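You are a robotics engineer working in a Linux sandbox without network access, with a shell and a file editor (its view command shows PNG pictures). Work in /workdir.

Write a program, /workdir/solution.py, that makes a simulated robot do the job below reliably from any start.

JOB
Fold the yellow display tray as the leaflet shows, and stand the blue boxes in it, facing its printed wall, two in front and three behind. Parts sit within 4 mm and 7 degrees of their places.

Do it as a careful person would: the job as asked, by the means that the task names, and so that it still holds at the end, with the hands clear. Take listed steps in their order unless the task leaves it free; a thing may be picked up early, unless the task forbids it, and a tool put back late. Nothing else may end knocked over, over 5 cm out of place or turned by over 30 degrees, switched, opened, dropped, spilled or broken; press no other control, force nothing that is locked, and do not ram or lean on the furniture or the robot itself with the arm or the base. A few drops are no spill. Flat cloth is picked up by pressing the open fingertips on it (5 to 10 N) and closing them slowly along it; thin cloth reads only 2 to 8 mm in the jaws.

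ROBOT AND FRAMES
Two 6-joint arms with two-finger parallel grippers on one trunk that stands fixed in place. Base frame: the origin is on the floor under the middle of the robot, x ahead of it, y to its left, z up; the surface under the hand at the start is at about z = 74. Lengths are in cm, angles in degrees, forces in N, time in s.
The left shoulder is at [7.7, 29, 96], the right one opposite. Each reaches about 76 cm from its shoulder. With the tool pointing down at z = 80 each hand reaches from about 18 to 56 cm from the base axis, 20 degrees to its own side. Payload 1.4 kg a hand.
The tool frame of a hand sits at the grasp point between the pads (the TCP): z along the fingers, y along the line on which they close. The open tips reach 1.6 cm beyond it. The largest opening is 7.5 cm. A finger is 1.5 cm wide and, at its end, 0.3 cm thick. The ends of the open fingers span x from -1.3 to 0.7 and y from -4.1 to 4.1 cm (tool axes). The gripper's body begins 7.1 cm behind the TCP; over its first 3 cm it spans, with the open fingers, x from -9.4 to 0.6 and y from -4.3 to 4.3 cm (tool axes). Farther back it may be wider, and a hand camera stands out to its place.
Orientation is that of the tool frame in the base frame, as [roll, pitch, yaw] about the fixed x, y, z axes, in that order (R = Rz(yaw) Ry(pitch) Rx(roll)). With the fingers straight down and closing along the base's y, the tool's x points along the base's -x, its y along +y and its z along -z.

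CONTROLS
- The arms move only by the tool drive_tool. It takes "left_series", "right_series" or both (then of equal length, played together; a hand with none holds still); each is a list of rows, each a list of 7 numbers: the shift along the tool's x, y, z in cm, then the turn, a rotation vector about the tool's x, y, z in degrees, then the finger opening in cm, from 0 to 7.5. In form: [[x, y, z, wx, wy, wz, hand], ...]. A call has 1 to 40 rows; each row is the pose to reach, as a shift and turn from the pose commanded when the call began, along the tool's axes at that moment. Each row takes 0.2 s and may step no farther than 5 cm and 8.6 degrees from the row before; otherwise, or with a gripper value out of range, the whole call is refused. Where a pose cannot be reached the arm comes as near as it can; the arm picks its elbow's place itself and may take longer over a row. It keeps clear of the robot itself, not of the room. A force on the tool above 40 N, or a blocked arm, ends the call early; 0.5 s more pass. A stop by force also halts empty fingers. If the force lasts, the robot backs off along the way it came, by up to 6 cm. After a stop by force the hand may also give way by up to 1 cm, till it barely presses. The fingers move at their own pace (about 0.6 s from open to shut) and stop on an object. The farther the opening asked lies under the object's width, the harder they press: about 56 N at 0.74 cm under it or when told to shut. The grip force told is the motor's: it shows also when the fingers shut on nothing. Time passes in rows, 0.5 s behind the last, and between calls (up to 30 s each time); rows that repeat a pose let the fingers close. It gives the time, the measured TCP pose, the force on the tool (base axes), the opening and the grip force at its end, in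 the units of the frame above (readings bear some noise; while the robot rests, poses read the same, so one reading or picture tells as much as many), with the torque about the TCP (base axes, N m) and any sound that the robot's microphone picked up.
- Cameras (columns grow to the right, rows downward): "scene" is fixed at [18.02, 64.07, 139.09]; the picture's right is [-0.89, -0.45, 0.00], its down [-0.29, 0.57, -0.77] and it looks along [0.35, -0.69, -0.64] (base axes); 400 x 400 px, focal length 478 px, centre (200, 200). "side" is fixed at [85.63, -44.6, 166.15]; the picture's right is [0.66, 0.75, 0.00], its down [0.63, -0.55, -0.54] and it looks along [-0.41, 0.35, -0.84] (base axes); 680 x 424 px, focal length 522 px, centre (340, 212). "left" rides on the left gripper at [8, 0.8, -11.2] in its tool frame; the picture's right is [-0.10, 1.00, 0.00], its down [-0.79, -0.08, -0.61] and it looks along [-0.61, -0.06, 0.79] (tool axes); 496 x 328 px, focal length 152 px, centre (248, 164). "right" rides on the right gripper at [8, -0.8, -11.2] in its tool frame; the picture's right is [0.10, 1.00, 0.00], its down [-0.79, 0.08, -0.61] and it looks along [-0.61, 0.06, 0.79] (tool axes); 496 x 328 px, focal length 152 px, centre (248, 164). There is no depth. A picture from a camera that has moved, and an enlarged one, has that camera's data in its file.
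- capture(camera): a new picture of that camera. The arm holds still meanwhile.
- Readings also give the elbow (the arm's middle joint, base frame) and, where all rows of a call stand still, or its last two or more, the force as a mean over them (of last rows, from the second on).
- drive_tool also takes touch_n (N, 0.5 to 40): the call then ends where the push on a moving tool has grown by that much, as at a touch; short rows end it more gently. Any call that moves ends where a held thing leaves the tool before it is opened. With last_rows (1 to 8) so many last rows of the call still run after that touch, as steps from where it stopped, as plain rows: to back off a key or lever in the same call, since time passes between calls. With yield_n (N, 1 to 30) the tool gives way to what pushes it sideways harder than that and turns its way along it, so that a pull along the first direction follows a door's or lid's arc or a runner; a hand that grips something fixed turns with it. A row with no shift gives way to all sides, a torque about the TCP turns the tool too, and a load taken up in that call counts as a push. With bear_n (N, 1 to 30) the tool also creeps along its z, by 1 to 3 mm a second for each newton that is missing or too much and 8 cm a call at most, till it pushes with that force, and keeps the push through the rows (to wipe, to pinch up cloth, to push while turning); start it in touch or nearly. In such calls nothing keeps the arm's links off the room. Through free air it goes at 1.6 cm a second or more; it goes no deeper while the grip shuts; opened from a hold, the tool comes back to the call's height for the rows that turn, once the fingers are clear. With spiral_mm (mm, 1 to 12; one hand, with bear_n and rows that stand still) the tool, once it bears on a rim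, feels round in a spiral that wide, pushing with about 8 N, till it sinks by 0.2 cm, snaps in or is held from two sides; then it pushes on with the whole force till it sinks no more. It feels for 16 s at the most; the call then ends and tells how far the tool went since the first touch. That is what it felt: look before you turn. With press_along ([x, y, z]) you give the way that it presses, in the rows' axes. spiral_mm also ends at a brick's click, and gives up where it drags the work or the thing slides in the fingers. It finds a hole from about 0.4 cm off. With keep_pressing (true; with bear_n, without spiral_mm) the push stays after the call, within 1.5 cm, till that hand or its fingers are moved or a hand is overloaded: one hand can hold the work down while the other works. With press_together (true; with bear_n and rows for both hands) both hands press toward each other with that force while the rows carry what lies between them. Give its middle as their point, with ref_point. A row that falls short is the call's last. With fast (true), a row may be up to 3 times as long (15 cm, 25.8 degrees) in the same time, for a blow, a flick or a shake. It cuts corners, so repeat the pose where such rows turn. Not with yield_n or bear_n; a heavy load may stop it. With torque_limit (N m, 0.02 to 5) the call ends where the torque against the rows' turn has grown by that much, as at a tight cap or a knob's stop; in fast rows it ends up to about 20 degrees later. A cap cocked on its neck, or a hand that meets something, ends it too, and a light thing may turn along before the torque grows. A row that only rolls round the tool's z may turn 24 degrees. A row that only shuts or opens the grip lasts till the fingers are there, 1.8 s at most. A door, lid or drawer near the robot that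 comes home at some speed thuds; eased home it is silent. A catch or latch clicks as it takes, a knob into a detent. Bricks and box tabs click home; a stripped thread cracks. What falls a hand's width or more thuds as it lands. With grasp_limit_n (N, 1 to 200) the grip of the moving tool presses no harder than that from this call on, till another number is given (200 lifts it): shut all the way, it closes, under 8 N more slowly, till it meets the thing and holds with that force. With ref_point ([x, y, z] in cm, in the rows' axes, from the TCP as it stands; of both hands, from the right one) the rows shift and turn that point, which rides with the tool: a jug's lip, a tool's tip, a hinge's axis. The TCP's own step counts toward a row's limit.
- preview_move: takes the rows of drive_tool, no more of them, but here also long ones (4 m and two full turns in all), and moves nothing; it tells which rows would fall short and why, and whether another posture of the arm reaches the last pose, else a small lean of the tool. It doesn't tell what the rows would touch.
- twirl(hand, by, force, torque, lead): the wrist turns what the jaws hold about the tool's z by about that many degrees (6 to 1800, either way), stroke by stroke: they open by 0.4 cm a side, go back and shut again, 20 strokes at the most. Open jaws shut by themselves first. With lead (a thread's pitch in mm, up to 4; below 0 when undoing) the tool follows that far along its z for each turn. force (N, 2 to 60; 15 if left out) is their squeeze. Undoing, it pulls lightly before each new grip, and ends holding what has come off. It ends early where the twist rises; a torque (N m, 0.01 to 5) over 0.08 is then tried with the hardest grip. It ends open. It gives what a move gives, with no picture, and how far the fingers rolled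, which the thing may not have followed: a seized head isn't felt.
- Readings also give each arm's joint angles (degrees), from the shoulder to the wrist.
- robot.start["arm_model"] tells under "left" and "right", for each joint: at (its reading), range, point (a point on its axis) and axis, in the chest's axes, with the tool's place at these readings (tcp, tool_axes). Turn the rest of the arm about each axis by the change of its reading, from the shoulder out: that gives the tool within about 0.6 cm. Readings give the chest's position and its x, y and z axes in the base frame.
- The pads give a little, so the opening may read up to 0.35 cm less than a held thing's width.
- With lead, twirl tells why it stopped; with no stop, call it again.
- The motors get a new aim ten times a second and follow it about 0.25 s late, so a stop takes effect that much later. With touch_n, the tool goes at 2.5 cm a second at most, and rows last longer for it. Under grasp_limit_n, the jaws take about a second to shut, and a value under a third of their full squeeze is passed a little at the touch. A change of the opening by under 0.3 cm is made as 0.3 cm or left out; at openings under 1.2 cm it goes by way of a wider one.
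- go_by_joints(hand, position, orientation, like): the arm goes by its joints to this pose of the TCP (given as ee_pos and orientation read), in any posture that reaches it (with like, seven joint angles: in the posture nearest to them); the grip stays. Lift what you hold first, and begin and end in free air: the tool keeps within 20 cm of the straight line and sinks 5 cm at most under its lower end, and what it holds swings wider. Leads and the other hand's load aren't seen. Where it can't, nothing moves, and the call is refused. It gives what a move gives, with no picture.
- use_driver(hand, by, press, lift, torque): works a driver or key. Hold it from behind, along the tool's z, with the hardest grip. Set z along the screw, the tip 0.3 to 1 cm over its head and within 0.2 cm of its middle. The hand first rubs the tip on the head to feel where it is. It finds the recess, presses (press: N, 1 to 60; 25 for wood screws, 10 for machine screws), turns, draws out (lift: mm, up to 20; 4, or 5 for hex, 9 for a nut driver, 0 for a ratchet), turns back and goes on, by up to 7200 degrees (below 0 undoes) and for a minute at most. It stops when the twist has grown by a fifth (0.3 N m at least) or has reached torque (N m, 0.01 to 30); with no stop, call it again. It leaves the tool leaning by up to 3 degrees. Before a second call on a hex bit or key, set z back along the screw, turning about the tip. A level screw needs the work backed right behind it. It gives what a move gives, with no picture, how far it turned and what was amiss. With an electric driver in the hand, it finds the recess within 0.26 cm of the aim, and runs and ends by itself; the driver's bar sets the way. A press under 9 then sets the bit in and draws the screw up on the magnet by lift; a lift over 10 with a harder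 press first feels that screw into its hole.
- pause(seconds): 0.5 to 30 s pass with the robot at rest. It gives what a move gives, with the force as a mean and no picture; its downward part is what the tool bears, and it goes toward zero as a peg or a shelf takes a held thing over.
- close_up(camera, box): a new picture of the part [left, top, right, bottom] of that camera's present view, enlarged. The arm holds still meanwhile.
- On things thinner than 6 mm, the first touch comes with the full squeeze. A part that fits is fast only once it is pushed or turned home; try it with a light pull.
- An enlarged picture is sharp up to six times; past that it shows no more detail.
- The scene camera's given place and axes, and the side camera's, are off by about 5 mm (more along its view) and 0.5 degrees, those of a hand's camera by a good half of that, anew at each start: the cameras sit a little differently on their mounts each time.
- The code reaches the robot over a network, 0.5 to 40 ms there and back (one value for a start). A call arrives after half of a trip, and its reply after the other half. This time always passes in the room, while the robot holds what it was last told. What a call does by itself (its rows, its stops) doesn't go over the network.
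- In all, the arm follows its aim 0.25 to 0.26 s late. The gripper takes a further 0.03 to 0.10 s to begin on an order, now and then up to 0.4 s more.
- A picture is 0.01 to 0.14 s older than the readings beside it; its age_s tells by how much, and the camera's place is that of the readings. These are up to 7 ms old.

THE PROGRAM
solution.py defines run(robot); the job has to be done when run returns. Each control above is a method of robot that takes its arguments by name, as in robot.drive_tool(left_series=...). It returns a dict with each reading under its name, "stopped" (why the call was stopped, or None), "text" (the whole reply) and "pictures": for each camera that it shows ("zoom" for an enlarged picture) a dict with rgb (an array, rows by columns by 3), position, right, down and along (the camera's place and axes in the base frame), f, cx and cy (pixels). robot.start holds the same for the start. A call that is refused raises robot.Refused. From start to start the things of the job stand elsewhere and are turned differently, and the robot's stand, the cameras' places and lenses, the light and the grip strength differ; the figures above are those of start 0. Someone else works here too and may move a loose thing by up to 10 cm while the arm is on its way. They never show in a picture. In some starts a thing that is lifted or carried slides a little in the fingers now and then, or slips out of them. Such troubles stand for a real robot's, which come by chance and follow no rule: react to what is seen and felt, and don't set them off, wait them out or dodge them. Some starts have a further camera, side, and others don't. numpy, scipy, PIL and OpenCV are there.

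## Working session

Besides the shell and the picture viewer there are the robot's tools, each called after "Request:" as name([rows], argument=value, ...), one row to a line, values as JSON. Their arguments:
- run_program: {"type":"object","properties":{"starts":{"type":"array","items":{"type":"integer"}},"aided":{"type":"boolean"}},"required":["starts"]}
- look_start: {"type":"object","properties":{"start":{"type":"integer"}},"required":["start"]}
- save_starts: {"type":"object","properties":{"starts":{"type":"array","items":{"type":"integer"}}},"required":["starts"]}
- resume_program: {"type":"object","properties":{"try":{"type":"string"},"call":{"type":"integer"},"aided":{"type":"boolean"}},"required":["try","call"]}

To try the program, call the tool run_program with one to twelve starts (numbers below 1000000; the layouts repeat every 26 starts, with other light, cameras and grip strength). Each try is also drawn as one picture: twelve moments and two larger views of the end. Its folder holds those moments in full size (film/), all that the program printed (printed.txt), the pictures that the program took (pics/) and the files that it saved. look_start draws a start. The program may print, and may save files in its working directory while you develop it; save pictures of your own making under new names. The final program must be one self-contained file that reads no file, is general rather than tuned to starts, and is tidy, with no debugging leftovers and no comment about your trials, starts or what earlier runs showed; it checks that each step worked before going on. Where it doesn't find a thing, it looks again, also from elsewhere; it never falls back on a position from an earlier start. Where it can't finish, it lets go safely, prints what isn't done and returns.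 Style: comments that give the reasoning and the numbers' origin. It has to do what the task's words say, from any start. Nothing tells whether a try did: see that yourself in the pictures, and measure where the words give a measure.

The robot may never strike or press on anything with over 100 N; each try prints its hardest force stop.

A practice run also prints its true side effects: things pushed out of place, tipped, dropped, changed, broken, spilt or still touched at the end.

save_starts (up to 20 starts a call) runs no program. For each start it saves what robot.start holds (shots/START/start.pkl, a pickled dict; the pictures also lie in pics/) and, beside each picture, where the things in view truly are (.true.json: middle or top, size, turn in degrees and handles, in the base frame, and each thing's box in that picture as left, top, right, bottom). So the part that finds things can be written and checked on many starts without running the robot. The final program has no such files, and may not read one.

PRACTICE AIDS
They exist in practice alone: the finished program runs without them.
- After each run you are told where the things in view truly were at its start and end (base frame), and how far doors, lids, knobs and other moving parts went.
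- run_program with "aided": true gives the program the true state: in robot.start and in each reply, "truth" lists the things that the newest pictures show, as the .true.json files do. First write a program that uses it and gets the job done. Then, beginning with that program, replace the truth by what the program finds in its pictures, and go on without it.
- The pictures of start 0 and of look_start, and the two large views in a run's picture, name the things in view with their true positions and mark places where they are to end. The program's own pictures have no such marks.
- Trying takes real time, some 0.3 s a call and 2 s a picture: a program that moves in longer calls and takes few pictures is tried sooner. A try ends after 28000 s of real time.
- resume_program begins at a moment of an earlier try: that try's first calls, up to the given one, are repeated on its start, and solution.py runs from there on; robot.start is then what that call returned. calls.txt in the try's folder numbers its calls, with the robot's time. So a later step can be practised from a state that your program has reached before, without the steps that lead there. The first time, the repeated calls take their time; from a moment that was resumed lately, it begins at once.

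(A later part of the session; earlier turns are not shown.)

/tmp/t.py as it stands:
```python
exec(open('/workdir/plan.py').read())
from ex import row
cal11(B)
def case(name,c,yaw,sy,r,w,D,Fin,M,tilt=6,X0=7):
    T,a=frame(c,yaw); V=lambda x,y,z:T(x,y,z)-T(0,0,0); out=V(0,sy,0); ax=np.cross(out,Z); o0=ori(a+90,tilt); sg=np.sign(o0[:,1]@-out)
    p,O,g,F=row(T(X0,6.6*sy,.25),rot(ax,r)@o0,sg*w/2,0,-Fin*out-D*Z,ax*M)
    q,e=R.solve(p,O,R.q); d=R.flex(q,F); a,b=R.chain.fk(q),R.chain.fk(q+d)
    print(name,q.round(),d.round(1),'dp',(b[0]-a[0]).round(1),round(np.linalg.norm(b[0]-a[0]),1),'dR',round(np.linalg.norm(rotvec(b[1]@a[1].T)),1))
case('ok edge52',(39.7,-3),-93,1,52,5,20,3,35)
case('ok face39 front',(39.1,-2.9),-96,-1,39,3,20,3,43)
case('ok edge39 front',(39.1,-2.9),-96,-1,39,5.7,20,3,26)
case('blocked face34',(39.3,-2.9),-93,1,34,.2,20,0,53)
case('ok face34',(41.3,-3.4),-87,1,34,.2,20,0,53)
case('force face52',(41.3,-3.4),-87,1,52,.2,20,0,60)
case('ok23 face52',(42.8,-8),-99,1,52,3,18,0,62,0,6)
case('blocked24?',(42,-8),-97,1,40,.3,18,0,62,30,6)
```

Request:
run_program(starts=[15,17,19,20,21,22], aided=true)

```text
start 15: the program ran to its end; ended at 1101 s after 573 calls; force stops 0; side effects: none; picture: runs/080_start15/film.png
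truly, at the start (base frame, cm): yellow display tray middle [52.3, -11.0, 74.1], turned -106.0 degrees; cistern block box middle [41.0, 21.0, 78.1], turned -121.0 degrees; cistern block box middle [49.8, 24.0, 78.1], turned -168.0 degrees; cistern block box middle [36.7, -36.0, 78.1], turned 171.0 degrees; cistern block box middle [47.4, -37.2, 78.1], turned 164.0 degrees; cistern block box middle [70.5, -26.2, 78.1], turned -107.0 degrees; yellow display tray right front ear middle [39.3, -21.9, 74.1], turned to 0.0 degrees (shut 90.0, open 0.0); yellow display tray right inner wall middle [46.7, -30.1, 74.1], turned to 0.0 degrees (shut 90.0, open 0.0); yellow display tray right wall top middle [47.5, -27.3, 74.1], turned to 0.0 degrees (shut 90.0, open 0.0); yellow display tray right outer wall middle [48.4, -24.5, 74.1], turned to 0.0 degrees (shut 90.0, open 0.0); yellow display tray left front ear middle [47.1, 5.1, 74.1], turned to 0.0 degrees (shut 90.0, open 0.0); yellow display tray front wall middle [43.1, -8.3, 74.1], turned to 0.0 degrees (shut 90.0, open 0.0); yellow display tray right back ear middle [57.4, -27.2, 74.1], turned to 0.0 degrees (shut 90.0, open 0.0); yellow display tray left outer wall middle [56.2, 2.4, 74.1], turned to 0.0 degrees (shut 90.0, open 0.0); yellow display tray left wall top middle [57.0, 5.3, 74.1], turned to 0.0 degrees (shut 90.0, open 0.0); yellow display tray left inner wall middle [57.8, 8.1, 74.1], turned to 0.0 degrees (shut 90.0, open 0.0)
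truly, at the end (base frame, cm): yellow display tray middle [36.9, -1.7, 74.1], turned -98.0 degrees; cistern block box middle [39.8, -2.1, 78.4], turned -98.0 degrees; cistern block box middle [39.0, -8.7, 78.4], turned -99.0 degrees; cistern block box middle [34.3, 2.1, 78.4], turned -99.0 degrees; cistern block box middle [33.4, -4.5, 78.4], turned -98.0 degrees; cistern block box middle [40.8, 4.5, 78.4], turned -98.0 degrees; yellow display tray right wall top middle [35.3, -12.6, 79.5], turned to 88.9 degrees (shut 90.0, open 0.0); yellow display tray right outer wall middle [35.2, -12.9, 76.8], turned to 89.5 degrees (shut 90.0, open 0.0); yellow display tray right front ear middle [31.5, -12.1, 76.7], turned to 89.6 degrees (shut 90.0, open 0.0); yellow display tray right inner wall middle [35.3, -12.2, 76.9], turned to 90.3 degrees (shut 90.0, open 0.0); yellow display tray right back ear middle [39.1, -13.2, 76.7], turned to 89.6 degrees (shut 90.0, open 0.0); yellow display tray left wall top middle [38.5, 9.2, 79.5], turned to 90.3 degrees (shut 90.0, open 0.0); yellow display tray left front ear middle [34.7, 9.7, 76.7], turned to 89.6 degrees (shut 90.0, open 0.0); yellow display tray left outer wall middle [38.5, 9.5, 76.8], turned to 89.5 degrees (shut 90.0, open 0.0); yellow display tray left inner wall middle [38.4, 8.8, 76.8], turned to 88.9 degrees (shut 90.0, open 0.0); yellow display tray left back ear middle [42.3, 8.6, 76.7], turned to 89.6 degrees (shut 90.0, open 0.0)
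truly, parts that move: yellow display tray right front ear turns from 90 (shut) to 0 (open) degrees: 0 at the start, -75.6 to 162.2 on the way, 89.6 at the end; yellow display tray right inner wall turns from 90 (shut) to 0 (open) degrees: 0 at the start, 0 to 110.2 on the way, 90.3 at the end; yellow display tray right wall top turns from 90 (shut) to 0 (open) degrees: 0 at the start, -0.1 to 90.3 on the way, 88.9 at the end; yellow display tray right outer wall turns from 90 (shut) to 0 (open) degrees: 0 at the start, -0.1 to 90.6 on the way, 89.5 at the end; yellow display tray left front ear turns from 90 (shut) to 0 (open) degrees: 0 at the start, -75.6 to 162.6 on the way, 89.6 at the end; yellow display tray front wall turns from 90 (shut) to 0 (open) degrees: 0 at the start, 0 to 160.3 on the way, 89.4 at the end; yellow display tray right back ear turns from 90 (shut) to 0 (open) degrees: 0 at the start, -49.2 to 159.1 on the way, 89.6 at the end; yellow display tray left outer wall turns from 90 (shut) to 0 (open) degrees: 0 at the start, 0 to 90.6 on the way, 89.5 at the end
Done: the tray is locked and the five boxes stand in their places.

start 17: the program ran to its end; ended at 1260 s after 672 calls; force stops 0; side effects: none; picture: runs/080_start17/film.png
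truly, at the start (base frame, cm): yellow display tray middle [45.9, 6.9, 74.1], turned -67.0 degrees; cistern block box middle [40.2, 36.2, 78.1], turned -86.0 degrees; cistern block box middle [54.0, 35.4, 78.1], turned -88.0 degrees; cistern block box middle [37.8, -24.0, 78.1], turned -91.0 degrees; cistern block box middle [45.8, -25.5, 78.1], turned -101.0 degrees; cistern block box middle [60.9, -20.9, 78.1], turned -93.0 degrees; yellow display tray left front ear middle [31.7, 16.2, 74.1], turned to 0.0 degrees (shut 90.0, open 0.0); yellow display tray left wall top middle [39.3, 22.6, 74.1], turned to 0.0 degrees (shut 90.0, open 0.0); yellow display tray left outer wall middle [40.4, 19.8, 74.1], turned to 0.0 degrees (shut 90.0, open 0.0); yellow display tray left inner wall middle [38.1, 25.3, 74.1], turned to 0.0 degrees (shut 90.0, open 0.0); yellow display tray left back ear middle [49.1, 23.6, 74.1], turned to 0.0 degrees (shut 90.0, open 0.0); yellow display tray front wall middle [37.1, 3.2, 74.1], turned to 0.0 degrees (shut 90.0, open 0.0); yellow display tray back wall middle [54.7, 10.6, 74.1], turned to 0.0 degrees (shut 90.0, open 0.0); yellow display tray right front ear middle [42.7, -9.7, 74.1], turned to 0.0 degrees (shut 90.0, open 0.0); yellow display tray right outer wall middle [51.3, -6.0, 74.1], turned to 0.0 degrees (shut 90.0, open 0.0); yellow display tray right wall top middle [52.5, -8.7, 74.1], turned to 0.0 degrees (shut 90.0, open 0.0)
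truly, at the end (base frame, cm): yellow display tray middle [36.8, -1.5, 74.1], turned -97.0 degrees; cistern block box middle [40.5, 4.8, 78.4], turned -97.0 degrees; cistern block box middle [34.0, 2.2, 78.4], turned -96.0 degrees; cistern block box middle [33.4, -4.6, 78.4], turned -97.0 degrees; cistern block box middle [39.6, -1.9, 78.4], turned -97.0 degrees; cistern block box middle [38.9, -8.5, 78.4], turned -97.0 degrees; yellow display tray right wall top middle [35.5, -12.4, 79.5], turned to 88.4 degrees (shut 90.0, open 0.0); yellow display tray right outer wall middle [35.4, -12.8, 76.8], turned to 89.5 degrees (shut 90.0, open 0.0); yellow display tray right front ear middle [31.7, -11.9, 76.7], turned to 89.6 degrees (shut 90.0, open 0.0); yellow display tray right inner wall middle [35.5, -12.0, 76.9], turned to 90.9 degrees (shut 90.0, open 0.0); yellow display tray right back ear middle [39.3, -12.9, 76.7], turned to 89.6 degrees (shut 90.0, open 0.0); yellow display tray left wall top middle [38.2, 9.5, 79.5], turned to 89.6 degrees (shut 90.0, open 0.0); yellow display tray left front ear middle [34.3, 9.9, 76.7], turned to 89.6 degrees (shut 90.0, open 0.0); yellow display tray left outer wall middle [38.2, 9.8, 76.8], turned to 89.5 degrees (shut 90.0, open 0.0); yellow display tray left inner wall middle [38.1, 9.1, 76.8], turned to 89.6 degrees (shut 90.0, open 0.0); yellow display tray left back ear middle [42.0, 9.0, 76.7], turned to 89.6 degrees (shut 90.0, open 0.0)
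truly, parts that move: yellow display tray left front ear turns from 90 (shut) to 0 (open) degrees: 0 at the start, -76.8 to 162.3 on the way, 89.6 at the end; yellow display tray left wall top turns from 90 (shut) to 0 (open) degrees: 0 at the start, 0 to 98.2 on the way, 89.6 at the end; yellow display tray left outer wall turns from 90 (shut) to 0 (open) degrees: 0 at the start, 0 to 90.5 on the way, 89.5 at the end; yellow display tray left inner wall turns from 90 (shut) to 0 (open) degrees: 0 at the start, 0 to 106.5 on the way, 89.6 at the end; yellow display tray left back ear turns from 90 (shut) to 0 (open) degrees: 0 at the start, -67.2 to 156.2 on the way, 89.6 at the end; yellow display tray front wall turns from 90 (shut) to 0 (open) degrees: 0 at the start, 0 to 160.6 on the way, 89.4 at the end; yellow display tray back wall turns from 90 (shut) to 0 (open) degrees: 0 at the start, 0 to 159.3 on the way, 89.4 at the end; yellow display tray right front ear turns from 90 (shut) to 0 (open) degrees: 0 at the start, -76.8 to 161.9 on the way, 89.6 at the end
Done: the tray is locked and the five boxes stand in their places.

start 19: the program ran to its end; ended at 1264 s after 667 calls; force stops 1, the hardest at 40 N; side effects: none; picture: runs/080_start19/film.png
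truly, at the start (base frame, cm): yellow display tray middle [50.7, 4.3, 74.1], turned -72.0 degrees; cistern block box middle [35.5, 29.7, 78.1], turned -53.0 degrees; cistern block box middle [51.5, 30.7, 78.1], turned 5.0 degrees; cistern block box middle [29.7, -21.2, 78.1], turned 124.0 degrees; cistern block box middle [51.7, -29.8, 78.1], turned -84.0 degrees; cistern block box middle [58.7, -27.6, 78.1], turned -46.0 degrees; yellow display tray left inner wall middle [44.6, 23.3, 74.1], turned to 0.0 degrees (shut 90.0, open 0.0); yellow display tray left wall top middle [45.5, 20.5, 74.1], turned to 0.0 degrees (shut 90.0, open 0.0); yellow display tray right front ear middle [46.0, -12.0, 74.1], turned to 0.0 degrees (shut 90.0, open 0.0); yellow display tray left outer wall middle [46.4, 17.6, 74.1], turned to 0.0 degrees (shut 90.0, open 0.0); yellow display tray left front ear middle [37.4, 14.8, 74.1], turned to 0.0 degrees (shut 90.0, open 0.0)
truly, at the end (base frame, cm): yellow display tray middle [36.5, -1.4, 74.1], turned -95.0 degrees; cistern block box middle [39.7, -1.7, 78.4], turned -96.0 degrees; cistern block box middle [40.1, 5.0, 78.4], turned -95.0 degrees; cistern block box middle [33.9, 2.1, 78.4], turned -95.0 degrees; cistern block box middle [33.0, -4.5, 78.4], turned -95.0 degrees; cistern block box middle [39.2, -8.2, 78.4], turned -96.0 degrees; yellow display tray right wall top middle [35.5, -12.4, 79.5], turned to 89.1 degrees (shut 90.0, open 0.0); yellow display tray right outer wall middle [35.5, -12.8, 76.8], turned to 89.5 degrees (shut 90.0, open 0.0); yellow display tray right front ear middle [31.7, -12.1, 76.7], turned to 89.6 degrees (shut 90.0, open 0.0); yellow display tray right inner wall middle [35.6, -12.0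, 76.9], turned to 90.1 degrees (shut 90.0, open 0.0); yellow display tray right back ear middle [39.4, -12.8, 76.7], turned to 89.6 degrees (shut 90.0, open 0.0); yellow display tray left wall top middle [37.5, 9.5, 79.5], turned to 89.5 degrees (shut 90.0, open 0.0); yellow display tray left front ear middle [33.7, 9.9, 76.7], turned to 89.6 degrees (shut 90.0, open 0.0); yellow display tray left outer wall middle [37.6, 9.9, 76.8], turned to 89.5 degrees (shut 90.0, open 0.0); yellow display tray left inner wall middle [37.5, 9.1, 76.9], turned to 89.8 degrees (shut 90.0, open 0.0); yellow display tray left back ear middle [41.4, 9.2, 76.7], turned to 89.6 degrees (shut 90.0, open 0.0)
truly, parts that move: yellow display tray left inner wall turns from 90 (shut) to 0 (open) degrees: 0 at the start, 0 to 107.4 on the way, 89.8 at the end; yellow display tray left wall top turns from 90 (shut) to 0 (open) degrees: 0 at the start, 0 to 94.3 on the way, 89.5 at the end; yellow display tray right front ear turns from 90 (shut) to 0 (open) degrees: 0 at the start, -77 to 162.5 on the way, 89.6 at the end; yellow display tray left outer wall turns from 90 (shut) to 0 (open) degrees: 0 at the start, -0.1 to 90.6 on the way, 89.5 at the end; yellow display tray left front ear turns from 90 (shut) to 0 (open) degrees: 0 at the start, -77 to 162.6 on the way, 89.6 at the end; yellow display tray left back ear turns from 90 (shut) to 0 (open) degrees: 0 at the start, -37.8 to 156.8 on the way, 89.6 at the end; yellow display tray right inner wall turns from 90 (shut) to 0 (open) degrees: 0 at the start, 0 to 111.1 on the way, 90.1 at the end; yellow display tray right wall top turns from 90 (shut) to 0 (open) degrees: 0 at the start, -0.2 to 91.7 on the way, 89.1 at the end
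raising a long wall: stopped in row 1 (left hand): the force on the tool passed its limit at 40 N (the readings are from after the stop); the commanded pose is now the measured one; looking again
standing the boxes in the tray: the tray is not where it was; looking again
standing the boxes in the tray: the tray is not where it was; looking again
Done: the tray is locked and the five boxes stand in their places.

start 20: the program ran to its end; ended at 1181 s after 626 calls; force stops 0; side effects: none; picture: runs/080_start20/film.png
truly, at the start (base frame, cm): yellow display tray middle [49.4, -3.8, 74.1], turned -88.0 degrees; cistern block box middle [35.8, 17.4, 78.1], turned 173.0 degrees; cistern block box middle [42.9, 24.0, 78.1], turned -79.0 degrees; cistern block box middle [32.4, -29.3, 78.1], turned -65.0 degrees; cistern block box middle [46.3, -31.2, 78.1], turned 143.0 degrees; cistern block box middle [65.9, -25.4, 78.1], turned -117.0 degrees; yellow display tray left front ear middle [39.6, 10.0, 74.1], turned to 0.0 degrees (shut 90.0, open 0.0); yellow display tray front wall middle [39.9, -4.1, 74.1], turned to 0.0 degrees (shut 90.0, open 0.0); yellow display tray left outer wall middle [49.0, 10.2, 74.1], turned to 0.0 degrees (shut 90.0, open 0.0); yellow display tray left wall top middle [48.9, 13.2, 74.1], turned to 0.0 degrees (shut 90.0, open 0.0); yellow display tray left inner wall middle [48.8, 16.1, 74.1], turned to 0.0 degrees (shut 90.0, open 0.0); yellow display tray right front ear middle [40.4, -18.1, 74.1], turned to 0.0 degrees (shut 90.0, open 0.0); yellow display tray left back ear middle [58.4, 10.6, 74.1], turned to 0.0 degrees (shut 90.0, open 0.0); yellow display tray back wall middle [59.0, -3.5, 74.1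], turned to 0.0 degrees (shut 90.0, open 0.0); yellow display tray right outer wall middle [49.9, -17.8, 74.1], turned to 0.0 degrees (shut 90.0, open 0.0); yellow display tray right inner wall middle [50.1, -23.7, 74.1], turned to 0.0 degrees (shut 90.0, open 0.0)
truly, at the end (base frame, cm): yellow display tray middle [36.8, -2.4, 74.1], turned -97.0 degrees; cistern block box middle [39.9, -2.7, 78.4], turned -97.0 degrees; cistern block box middle [40.5, 3.8, 78.4], turned -96.0 degrees; cistern block box middle [33.9, 1.3, 78.4], turned -96.0 degrees; cistern block box middle [39.1, -9.3, 78.4], turned -97.0 degrees; cistern block box middle [33.2, -5.2, 78.4], turned -96.0 degrees; yellow display tray right wall top middle [35.5, -13.3, 79.5], turned to 89.3 degrees (shut 90.0, open 0.0); yellow display tray right outer wall middle [35.5, -13.6, 76.8], turned to 89.5 degrees (shut 90.0, open 0.0); yellow display tray right front ear middle [31.7, -12.9, 76.7], turned to 89.6 degrees (shut 90.0, open 0.0); yellow display tray right inner wall middle [35.5, -12.9, 76.9], turned to 89.9 degrees (shut 90.0, open 0.0); yellow display tray right back ear middle [39.3, -13.7, 76.7], turned to 89.6 degrees (shut 90.0, open 0.0); yellow display tray left wall top middle [38.0, 8.6, 79.5], turned to 88.3 degrees (shut 90.0, open 0.0); yellow display tray left front ear middle [34.2, 9.0, 76.7], turned to 89.6 degrees (shut 90.0, open 0.0); yellow display tray left outer wall middle [38.1, 8.9, 76.8], turned to 89.5 degrees (shut 90.0, open 0.0); yellow display tray left inner wall middle [38.0, 8.2, 76.9], turned to 90.9 degrees (shut 90.0, open 0.0); yellow display tray left back ear middle [41.8, 8.1, 76.7], turned to 89.6 degrees (shut 90.0, open 0.0)
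truly, parts that move: yellow display tray left front ear turns from 90 (shut) to 0 (open) degrees: 0 at the start, -40.4 to 162 on the way, 89.6 at the end; yellow display tray front wall turns from 90 (shut) to 0 (open) degrees: 0 at the start, 0 to 150.6 on the way, 89.4 at the end; yellow display tray left outer wall turns from 90 (shut) to 0 (open) degrees: 0 at the start, -0.1 to 90.5 on the way, 89.5 at the end; yellow display tray left wall top turns from 90 (shut) to 0 (open) degrees: 0 at the start, -0.1 to 91.1 on the way, 88.3 at the end; yellow display tray left inner wall turns from 90 (shut) to 0 (open) degrees: 0 at the start, 0 to 108.1 on the way, 90.9 at the end; yellow display tray right front ear turns from 90 (shut) to 0 (open) degrees: 0 at the start, -40.4 to 162 on the way, 89.6 at the end; yellow display tray left back ear turns from 90 (shut) to 0 (open) degrees: 0 at the start, -69.9 to 156.9 on the way, 89.6 at the end; yellow display tray back wall turns from 90 (shut) to 0 (open) degrees: 0 at the start, 0 to 159.7 on the way, 89.4 at the end
Done: the tray is locked and the five boxes stand in their places.

start 21: the program ran to its end; ended at 1123 s after 599 calls; force stops 1, the hardest at 40 N; side effects: none; picture: runs/080_start21/film.png
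truly, at the start (base frame, cm): yellow display tray middle [51.6, 3.5, 74.1], turned -111.0 degrees; cistern block box middle [45.7, 25.9, 78.1], turned -99.0 degrees; cistern block box middle [57.9, 30.2, 78.1], turned -86.0 degrees; cistern block box middle [44.7, -23.2, 78.1], turned -50.0 degrees; cistern block box middle [53.2, -25.1, 78.1], turned -92.0 degrees; cistern block box middle [62.2, -29.5, 78.1], turned -87.0 degrees; yellow display tray left front ear middle [47.8, 20.0, 74.1], turned to 0.0 degrees (shut 90.0, open 0.0); yellow display tray right inner wall middle [44.5, -15.1, 74.1], turned to 0.0 degrees (shut 90.0, open 0.0)
truly, at the end (base frame, cm): yellow display tray middle [36.3, -1.4, 74.1], turned -98.0 degrees; cistern block box middle [39.3, -1.6, 78.4], turned -97.0 degrees; cistern block box middle [40.0, 4.9, 78.4], turned -98.0 degrees; cistern block box middle [32.7, -4.4, 78.4], turned -97.0 degrees; cistern block box middle [38.4, -8.4, 78.4], turned -97.0 degrees; cistern block box middle [33.6, 2.3, 78.4], turned -98.0 degrees; yellow display tray right wall top middle [34.8, -12.3, 79.5], turned to 89.4 degrees (shut 90.0, open 0.0); yellow display tray right outer wall middle [34.7, -12.6, 76.8], turned to 89.5 degrees (shut 90.0, open 0.0); yellow display tray right front ear middle [31.0, -11.8, 76.7], turned to 89.6 degrees (shut 90.0, open 0.0); yellow display tray right inner wall middle [34.8, -11.9, 76.9], turned to 89.8 degrees (shut 90.0, open 0.0); yellow display tray right back ear middle [38.6, -12.8, 76.7], turned to 89.6 degrees (shut 90.0, open 0.0); yellow display tray left wall top middle [37.7, 9.6, 79.5], turned to 89.1 degrees (shut 90.0, open 0.0); yellow display tray left front ear middle [33.9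, 10.1, 76.7], turned to 89.6 degrees (shut 90.0, open 0.0); yellow display tray left outer wall middle [37.8, 9.9, 76.8], turned to 89.5 degrees (shut 90.0, open 0.0); yellow display tray left inner wall middle [37.7, 9.2, 76.9], turned to 90.1 degrees (shut 90.0, open 0.0); yellow display tray left back ear middle [41.5, 9.0, 76.7], turned to 89.6 degrees (shut 90.0, open 0.0)
truly, parts that move: yellow display tray left front ear turns from 90 (shut) to 0 (open) degrees: 0 at the start, -75.8 to 162.1 on the way, 89.6 at the end; yellow display tray right inner wall turns from 90 (shut) to 0 (open) degrees: 0 at the start, 0 to 111.2 on the way, 89.8 at the end; yellow display tray right wall top turns from 90 (shut) to 0 (open) degrees: 0 at the start, -0.2 to 89.5 on the way, 89.4 at the end; yellow display tray right front ear turns from 90 (shut) to 0 (open) degrees: 0 at the start, -75.8 to 162.8 on the way, 89.6 at the end; yellow display tray left inner wall turns from 90 (shut) to 0 (open) degrees: 0 at the start, 0 to 107.9 on the way, 90.1 at the end; yellow display tray right outer wall turns from 90 (shut) to 0 (open) degrees: 0 at the start, -0.1 to 91.1 on the way, 89.5 at the end; yellow display tray left wall top turns from 90 (shut) to 0 (open) degrees: 0 at the start, -0.2 to 93.9 on the way, 89.1 at the end; yellow display tray front wall turns from 90 (shut) to 0 (open) degrees: 0 at the start, 0 to 160.3 on the way, 89.4 at the end
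raising a long wall: stopped in row 10 (left hand): the force on the tool passed its limit at 40 N (the readings are from after the stop); the commanded pose is now the measured one; looking again
Done: the tray is locked and the five boxes stand in their places.

start 22: the program ran to its end; ended at 1145 s after 611 calls; force stops 0; side effects: none; picture: runs/080_start22/film.png
truly, at the start (base frame, cm): yellow display tray middle [49.0, 5.8, 74.1], turned -76.0 degrees; cistern block box middle [34.7, 24.5, 78.1], turned 128.0 degrees; cistern block box middle [62.3, 31.5, 78.1], turned -128.0 degrees; cistern block box middle [38.4, -21.3, 78.1], turned -100.0 degrees; cistern block box middle [46.3, -25.4, 78.1], turned -106.0 degrees; cistern block box middle [59.4, -26.3, 78.1], turned -100.0 degrees; yellow display tray left inner wall middle [44.1, 25.1, 74.1], turned to 0.0 degrees (shut 90.0, open 0.0); yellow display tray left wall top middle [44.8, 22.3, 74.1], turned to 0.0 degrees (shut 90.0, open 0.0); yellow display tray left front ear middle [36.4, 17.1, 74.1], turned to 0.0 degrees (shut 90.0, open 0.0); yellow display tray left outer wall middle [45.6, 19.4, 74.1], turned to 0.0 degrees (shut 90.0, open 0.0); yellow display tray right front ear middle [43.3, -10.1, 74.1], turned to 0.0 degrees (shut 90.0, open 0.0); yellow display tray right inner wall middle [53.9, -13.5, 74.1], turned to 0.0 degrees (shut 90.0, open 0.0)
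truly, at the end (base frame, cm): yellow display tray middle [37.1, -0.8, 74.1], turned -97.0 degrees; cistern block box middle [40.1, -1.0, 78.4], turned -97.0 degrees; cistern block box middle [40.9, 5.6, 78.4], turned -96.0 degrees; cistern block box middle [34.5, 2.8, 78.4], turned -97.0 degrees; cistern block box middle [33.7, -3.7, 78.4], turned -97.0 degrees; cistern block box middle [39.3, -7.8, 78.4], turned -96.0 degrees; yellow display tray right wall top middle [35.9, -11.7, 79.5], turned to 88.9 degrees (shut 90.0, open 0.0); yellow display tray right outer wall middle [35.8, -12.0, 76.8], turned to 89.5 degrees (shut 90.0, open 0.0); yellow display tray right front ear middle [32.0, -11.3, 76.7], turned to 89.6 degrees (shut 90.0, open 0.0); yellow display tray right inner wall middle [35.9, -11.3, 76.9], turned to 90.3 degrees (shut 90.0, open 0.0); yellow display tray right back ear middle [39.7, -12.1, 76.7], turned to 89.6 degrees (shut 90.0, open 0.0); yellow display tray left wall top middle [38.4, 10.2, 79.5], turned to 89.3 degrees (shut 90.0, open 0.0); yellow display tray left front ear middle [34.6, 10.6, 76.7], turned to 89.6 degrees (shut 90.0, open 0.0); yellow display tray left outer wall middle [38.4, 10.5, 76.8], turned to 89.5 degrees (shut 90.0, open 0.0); yellow display tray left inner wall middle [38.4, 9.8, 76.9], turned to 89.9 degrees (shut 90.0, open 0.0); yellow display tray left back ear middle [42.2, 9.7, 76.7], turned to 89.6 degrees (shut 90.0, open 0.0)
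truly, parts that move: yellow display tray left inner wall turns from 90 (shut) to 0 (open) degrees: 0 at the start, 0 to 107.2 on the way, 89.9 at the end; yellow display tray left wall top turns from 90 (shut) to 0 (open) degrees: 0 at the start, -0.3 to 91.9 on the way, 89.3 at the end; yellow display tray left front ear turns from 90 (shut) to 0 (open) degrees: 0 at the start, -74.1 to 162.2 on the way, 89.6 at the end; yellow display tray left outer wall turns from 90 (shut) to 0 (open) degrees: 0 at the start, -0.1 to 90.6 on the way, 89.5 at the end; yellow display tray right front ear turns from 90 (shut) to 0 (open) degrees: 0 at the start, -74.1 to 162.3 on the way, 89.6 at the end; yellow display tray right inner wall turns from 90 (shut) to 0 (open) degrees: 0 at the start, 0 to 111.1 on the way, 90.3 at the end; yellow display tray left back ear turns from 90 (shut) to 0 (open) degrees: 0 at the start, -69.9 to 155.6 on the way, 89.6 at the end; yellow display tray right wall top turns from 90 (shut) to 0 (open) degrees: 0 at the start, -0.2 to 90.9 on the way, 88.9 at the end
Done: the tray is locked and the five boxes stand in their places.
```

```bash
cd /workdir && export OMP_NUM_THREADS=1 OPENBLAS_NUM_THREADS=1; rm -rf prog_80; cp -r prog prog_80; python3 lg.py 080 f | cut -c1-330; python3 bl.py 080 | sed 's/  */ /g; s/\[ /[/g; s/place/p/; s/Done.*/Done/' | cut -c1-110
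```

```text
== 080_start15
S b S b b b F:20 F:21 W:7 W:28 W:62 W:81 W:89 W:9 W:23 W:39 W:65 W:84 W:90 E:85 E:84 E:85 E:84 C:94? P C:91 P b | at ['393', '775']
== 080_start17
S b b S b F:20 F:19 W:11 W:28 W:67 W:82 W:90 W:10 W:26 W:62 W:83 W:90 E:85 E:84 E:84 E:84 C:89? P? C:52? C:91 P C:49 b C:91 P b b | at ['446', '868']
== 080_start19
S b b S b F:22 F:13 F:21 W:13 W [152 STOP stopped in row 1 (left hand): the force on the tool passed its li] W:72 W:87 W:11 W:22 W:33 W:62 b W:84 W:90 E:85 E:84 E:83 E:84 C:49 C:91 P C:91 P b b | at ['435', '848']
== 080_start20
S b b S b b F:7 F:21 F:12 F:22 W:10 W:29 W:67 W:84 W:91 W:9 W:24 W:35 W:64 W:85 E:84 E:84 E:84 E:84 C:94 P C:91 P b | at ['396', '788']
== 080_start21
S b b S b F:20 F:20 W:2 W:14 W:29 W:70 W:85 W [202 STOP stopped in row 10 (left hand): the force on the tool passed its l] W:28 W:64 W:82 W:90 E:84 E:84 E:85 E:84 C:91 P C:91 P b | at ['401', '775']
== 080_start22
S b b b S F:22 F:20 W:7 W:28 W:67 W:84 W:90 W:9 W:25 W:38 W:65 W:83 W:89? E:85? E:84? E:83? E:84? C:91 P C:91 P b | at ['383', '749']
== 080_start15
426 l n2 [0.02 0.07 0.06] p 0 meas [-0.02 0.19] true [-0.04 0.06] -0.7
445 l n5 [-0.08 -0.07 -0.12] p 1 meas [-0.2 0.02] true [-0.25 -0.03] 0.4
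460 l n1 [-0.05 0.02 0.02] p 1 meas [-0. -0.06] true [-0.04 -0.1 ] 0.4
495 r n5 [-0.11 0.05 0.12] p 2 meas [-0.16 -0.04] true [-0.06 -0.07] 0.4
512 r n3 [0.02 0.01 -0.08] p 3 meas [0.25 -0.15] true [0.26 -0.13] 0.4
533 l n1 [0.02 -0.04 -0.08] p 3 meas [-0.04 0.01] true [-0.06 0.02] 0.4
551 r n3 [0.03 -0.07 -0.04] p 4 meas [0.08 -0.19] true [0.07 -0.23] 0.4
568 l n2 [0.03 -0.02 -0.01] p 4 meas [-0.05 -0.02] true [-0.06 -0.05] -0.6
573 1101 PRINT Done
573 1101 END cpu 35
== 080_start17
499 r n5 [0.23 -0.08 0.18] p 0 meas [0.17 -0.16] true [0.2 -0.24] -0.1
513 r n0 [-0.07 -0.04 0.05] p 0 meas [-0.1 -0.06] true [-0.02 -0.14] 1.1
526 998 v94 held right w3.6 t15 [0.6 0. 0. ] err [-0.58 0.25 0.08] true tilt 0
534 r n5 [0.3 -0.19 -0.06] p 0 meas [-0.01 -0.08] true [0.08 -0.12] 0.0
534 r n5 [0.3 -0.19 -0.06] p 1 meas [0.88 -0.33] true [1.03 -0.42] 0.0
551 l n1 [-0.05 0.04 0.03] p 1 meas [0.05 -0.11] true [0.09 -0.23] 0.0
565 l n0 [-0.06 0.05 -0.07] p 2 meas [-0.18 -0.1 ] true [-0.21 -0.19] 0.0
587 l n5 [0.24 0.28 0.32] p 2 meas [0.34 0.15] true [0.35 0.09] 0.0
608 l n5 [-0.01 0.01 0. ] p 2 meas [0.01 -0.06] true [-0.02 -0.16] 0.0
628 r n5 [-0.06 -0.06 0.09] p 3 meas [-0.18 -0.42] true [-0.15 -0.4 ] 1.0
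648 l n5 [0.13 0.03 -0.18] p 3 meas [0.2 0.06] true [0.2 0.04] 0.0
667 l n5 [-0. -0.06 0.1 ] p 4 meas [0.03 -0.19] true [0.03 -0.19] 1.0
672 1260 PRINT Done
672 1260 END cpu 39
== 080_start19
485 r n5 [-0.09 -0.06 0.13] p 0 meas [-0.05 -0.12] true [-0.02 -0.27] 0.2
505 l n5 [-0.02 0.16 0.06] p 1 meas [-0.03 0.18] true [-0.04 0.13] -0.8
525 l n4 [-0.08 0.02 0.08] p 2 meas [-0.1 -0.05] true [-0.09 -0.08] 0.2
542 r n2 [0.03 -0.08 -0.03] p 3 meas [-0.03 -0.19] true [0.03 -0.19] 0.2
556 r n0 [-0.07 -0.08 -0.03] p 4 meas [-0.14 -0.35] true [-0.12 -0.31] 1.2
572 l n1 [0.04 0.01 -0.07] p 4 meas [0.02 -0.09] true [0.04 0.11] 0.2
586 1122 PRINT standing the boxes in the tray: the tray is not where it was; looking again
628 r n5 [-0.09 0.09 0.27] p 0 meas [-0.05 0.22] true [0.02 0.34] -0.8
641 1216 PRINT standing the boxes in the tray: the tray is not where it was; looking again
667 1264 PRINT Done
667 1264 END cpu 40
== 080_start20
430 r n4 [0.01 -0.06 -0.03] p 0 meas [0.21 -0.05] true [0.22 -0.13] 0.3
445 r n1 [-0.01 -0.05 -0.04] p 0 meas [-0.19 0.05] true [-0.19 -0.05] 0.6
465 l n2 [-0.02 0.07 0.01] p 1 meas [0.41 0.11] true [0.4 0.06] -0.5
483 l n3 [-0.05 0.07 0.07] p 1 meas [-0.19 -0.04] true [-0.19 -0.12] 0.5
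504 l n3 [0.05 -0.01 0.04] p 2 meas [0.21 -0.02] true [0.21 -0.03] 0.6
521 l n3 [-0.05 -0.07 -0. ] p 2 meas [-0.21 -0.21] true [-0.17 -0.27] 0.6
537 l n2 [-0. -0.03 -0.01] p 2 meas [0.16 0.03] true [0.11 -0.04] 0.6
570 r n5 [-0.12 0.03 0.05] p 3 meas [-0.13 -0.11] true [-0.1 -0.16] 0.6
584 r n0 [-0.01 -0. 0.05] p 4 meas [-0.07 -0.19] true [0.02 -0.21] 0.6
601 r n3 [-0.03 0.03 0.02] p 0 meas [-0.05 0.02] true [-0.02 0.07] -0.4
621 l n2 [0.01 -0.03 -0.05] p 1 meas [-0.03 0.03] true [-0.02 0.11] -0.4
626 1181 PRINT Done
626 1181 END cpu 37
== 080_start21
436 r n2 [0.05 -0.05 0.05] p 0 meas [0.04 -0.17] true [0.06 -0.17] 0.7
456 l n5 [-0.05 -0.03 -0.07] p 1 meas [-0.19 -0.01] true [-0.17 0. ] 0.7
486 l n0 [-0.05 -0.06 -0.01] p 2 meas [-0.03 -0.16] true [-0.06 -0.18] -0.3
499 943 v93 held right w3.6 t15 [0.6 -0. 0. ] err [-0.61 0.21 -0.07] true tilt 0
505 r n4 [-0.07 0.06 0.07] p 3 meas [0.45 -0.14] true [0.47 -0.12] 0.7
521 l n1 [0.02 -0.02 -0.07] p 3 meas [0.15 -0.08] true [0.16 -0.06] 0.7
541 r n5 [0.01 0.01 0.01] p 0 meas [0.02 -0.03] true [0.04 0.02] 0.7
574 r n5 [0.06 -0.1 0.01] p 4 meas [0.12 -0.18] true [0.17 -0.16] 0.7
594 l n5 [-0. -0.01 0. ] p 4 meas [0. -0.12] true [0.06 -0.07] -0.3
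599 1123 PRINT Done
599 1123 END cpu 35
== 080_start22
411 793 v75 held right w3.6 t30 [0.01 -0.01 2.64] err [0.06 0.26 -0.14] true tilt 2
418 r n5 [-0.02 -0.05 0.09] p 0 meas [0.14 -0.43] true [0.14 -0.49] -1.4
437 r n5 [0.19 -0.11 -0.16] p 0 meas [0.02 -0.07] true [0.09 -0.09] 0.6
459 l n5 [0.01 0.16 -0.06] p 1 meas [0.42 0.14] true [0.48 0.09] -0.4
485 l n5 [0.03 0.09 0.17] p 1 meas [-0.14 -0.07] true [-0.21 -0.09] -0.4
519 l n5 [0.2 -0.2 -0.15] p 2 meas [0.19 -0.22] true [0.23 -0.29] 0.6
519 l n5 [0.2 -0.2 -0.15] p 1 meas [-0.15 -0.09] true [-0.11 -0.07] -0.4
538 l n5 [-0.06 -0.09 -0.09] p 2 meas [-0.08 -0.05] true [-0.11 -0.04] 0.6
558 r n5 [0.07 0.12 0.01] p 3 meas [-0.05 -0.08] true [-0.02 -0.01] -0.4
572 r n0 [-0.07 -0.04 0.02] p 4 meas [-0.18 -0.28] true [-0.19 -0.2 ] 0.6
592 l n5 [-0.2 -0.03 0.08] p 4 meas [-0.23 -0.02] true [-0.21 0. ] -0.4
606 l n0 [-0.04 0.06 0.02] p 4 meas [0.06 0.01] true [0.09 0.03] -0.4
611 1145 PRINT Done
611 1145 END cpu 35
```

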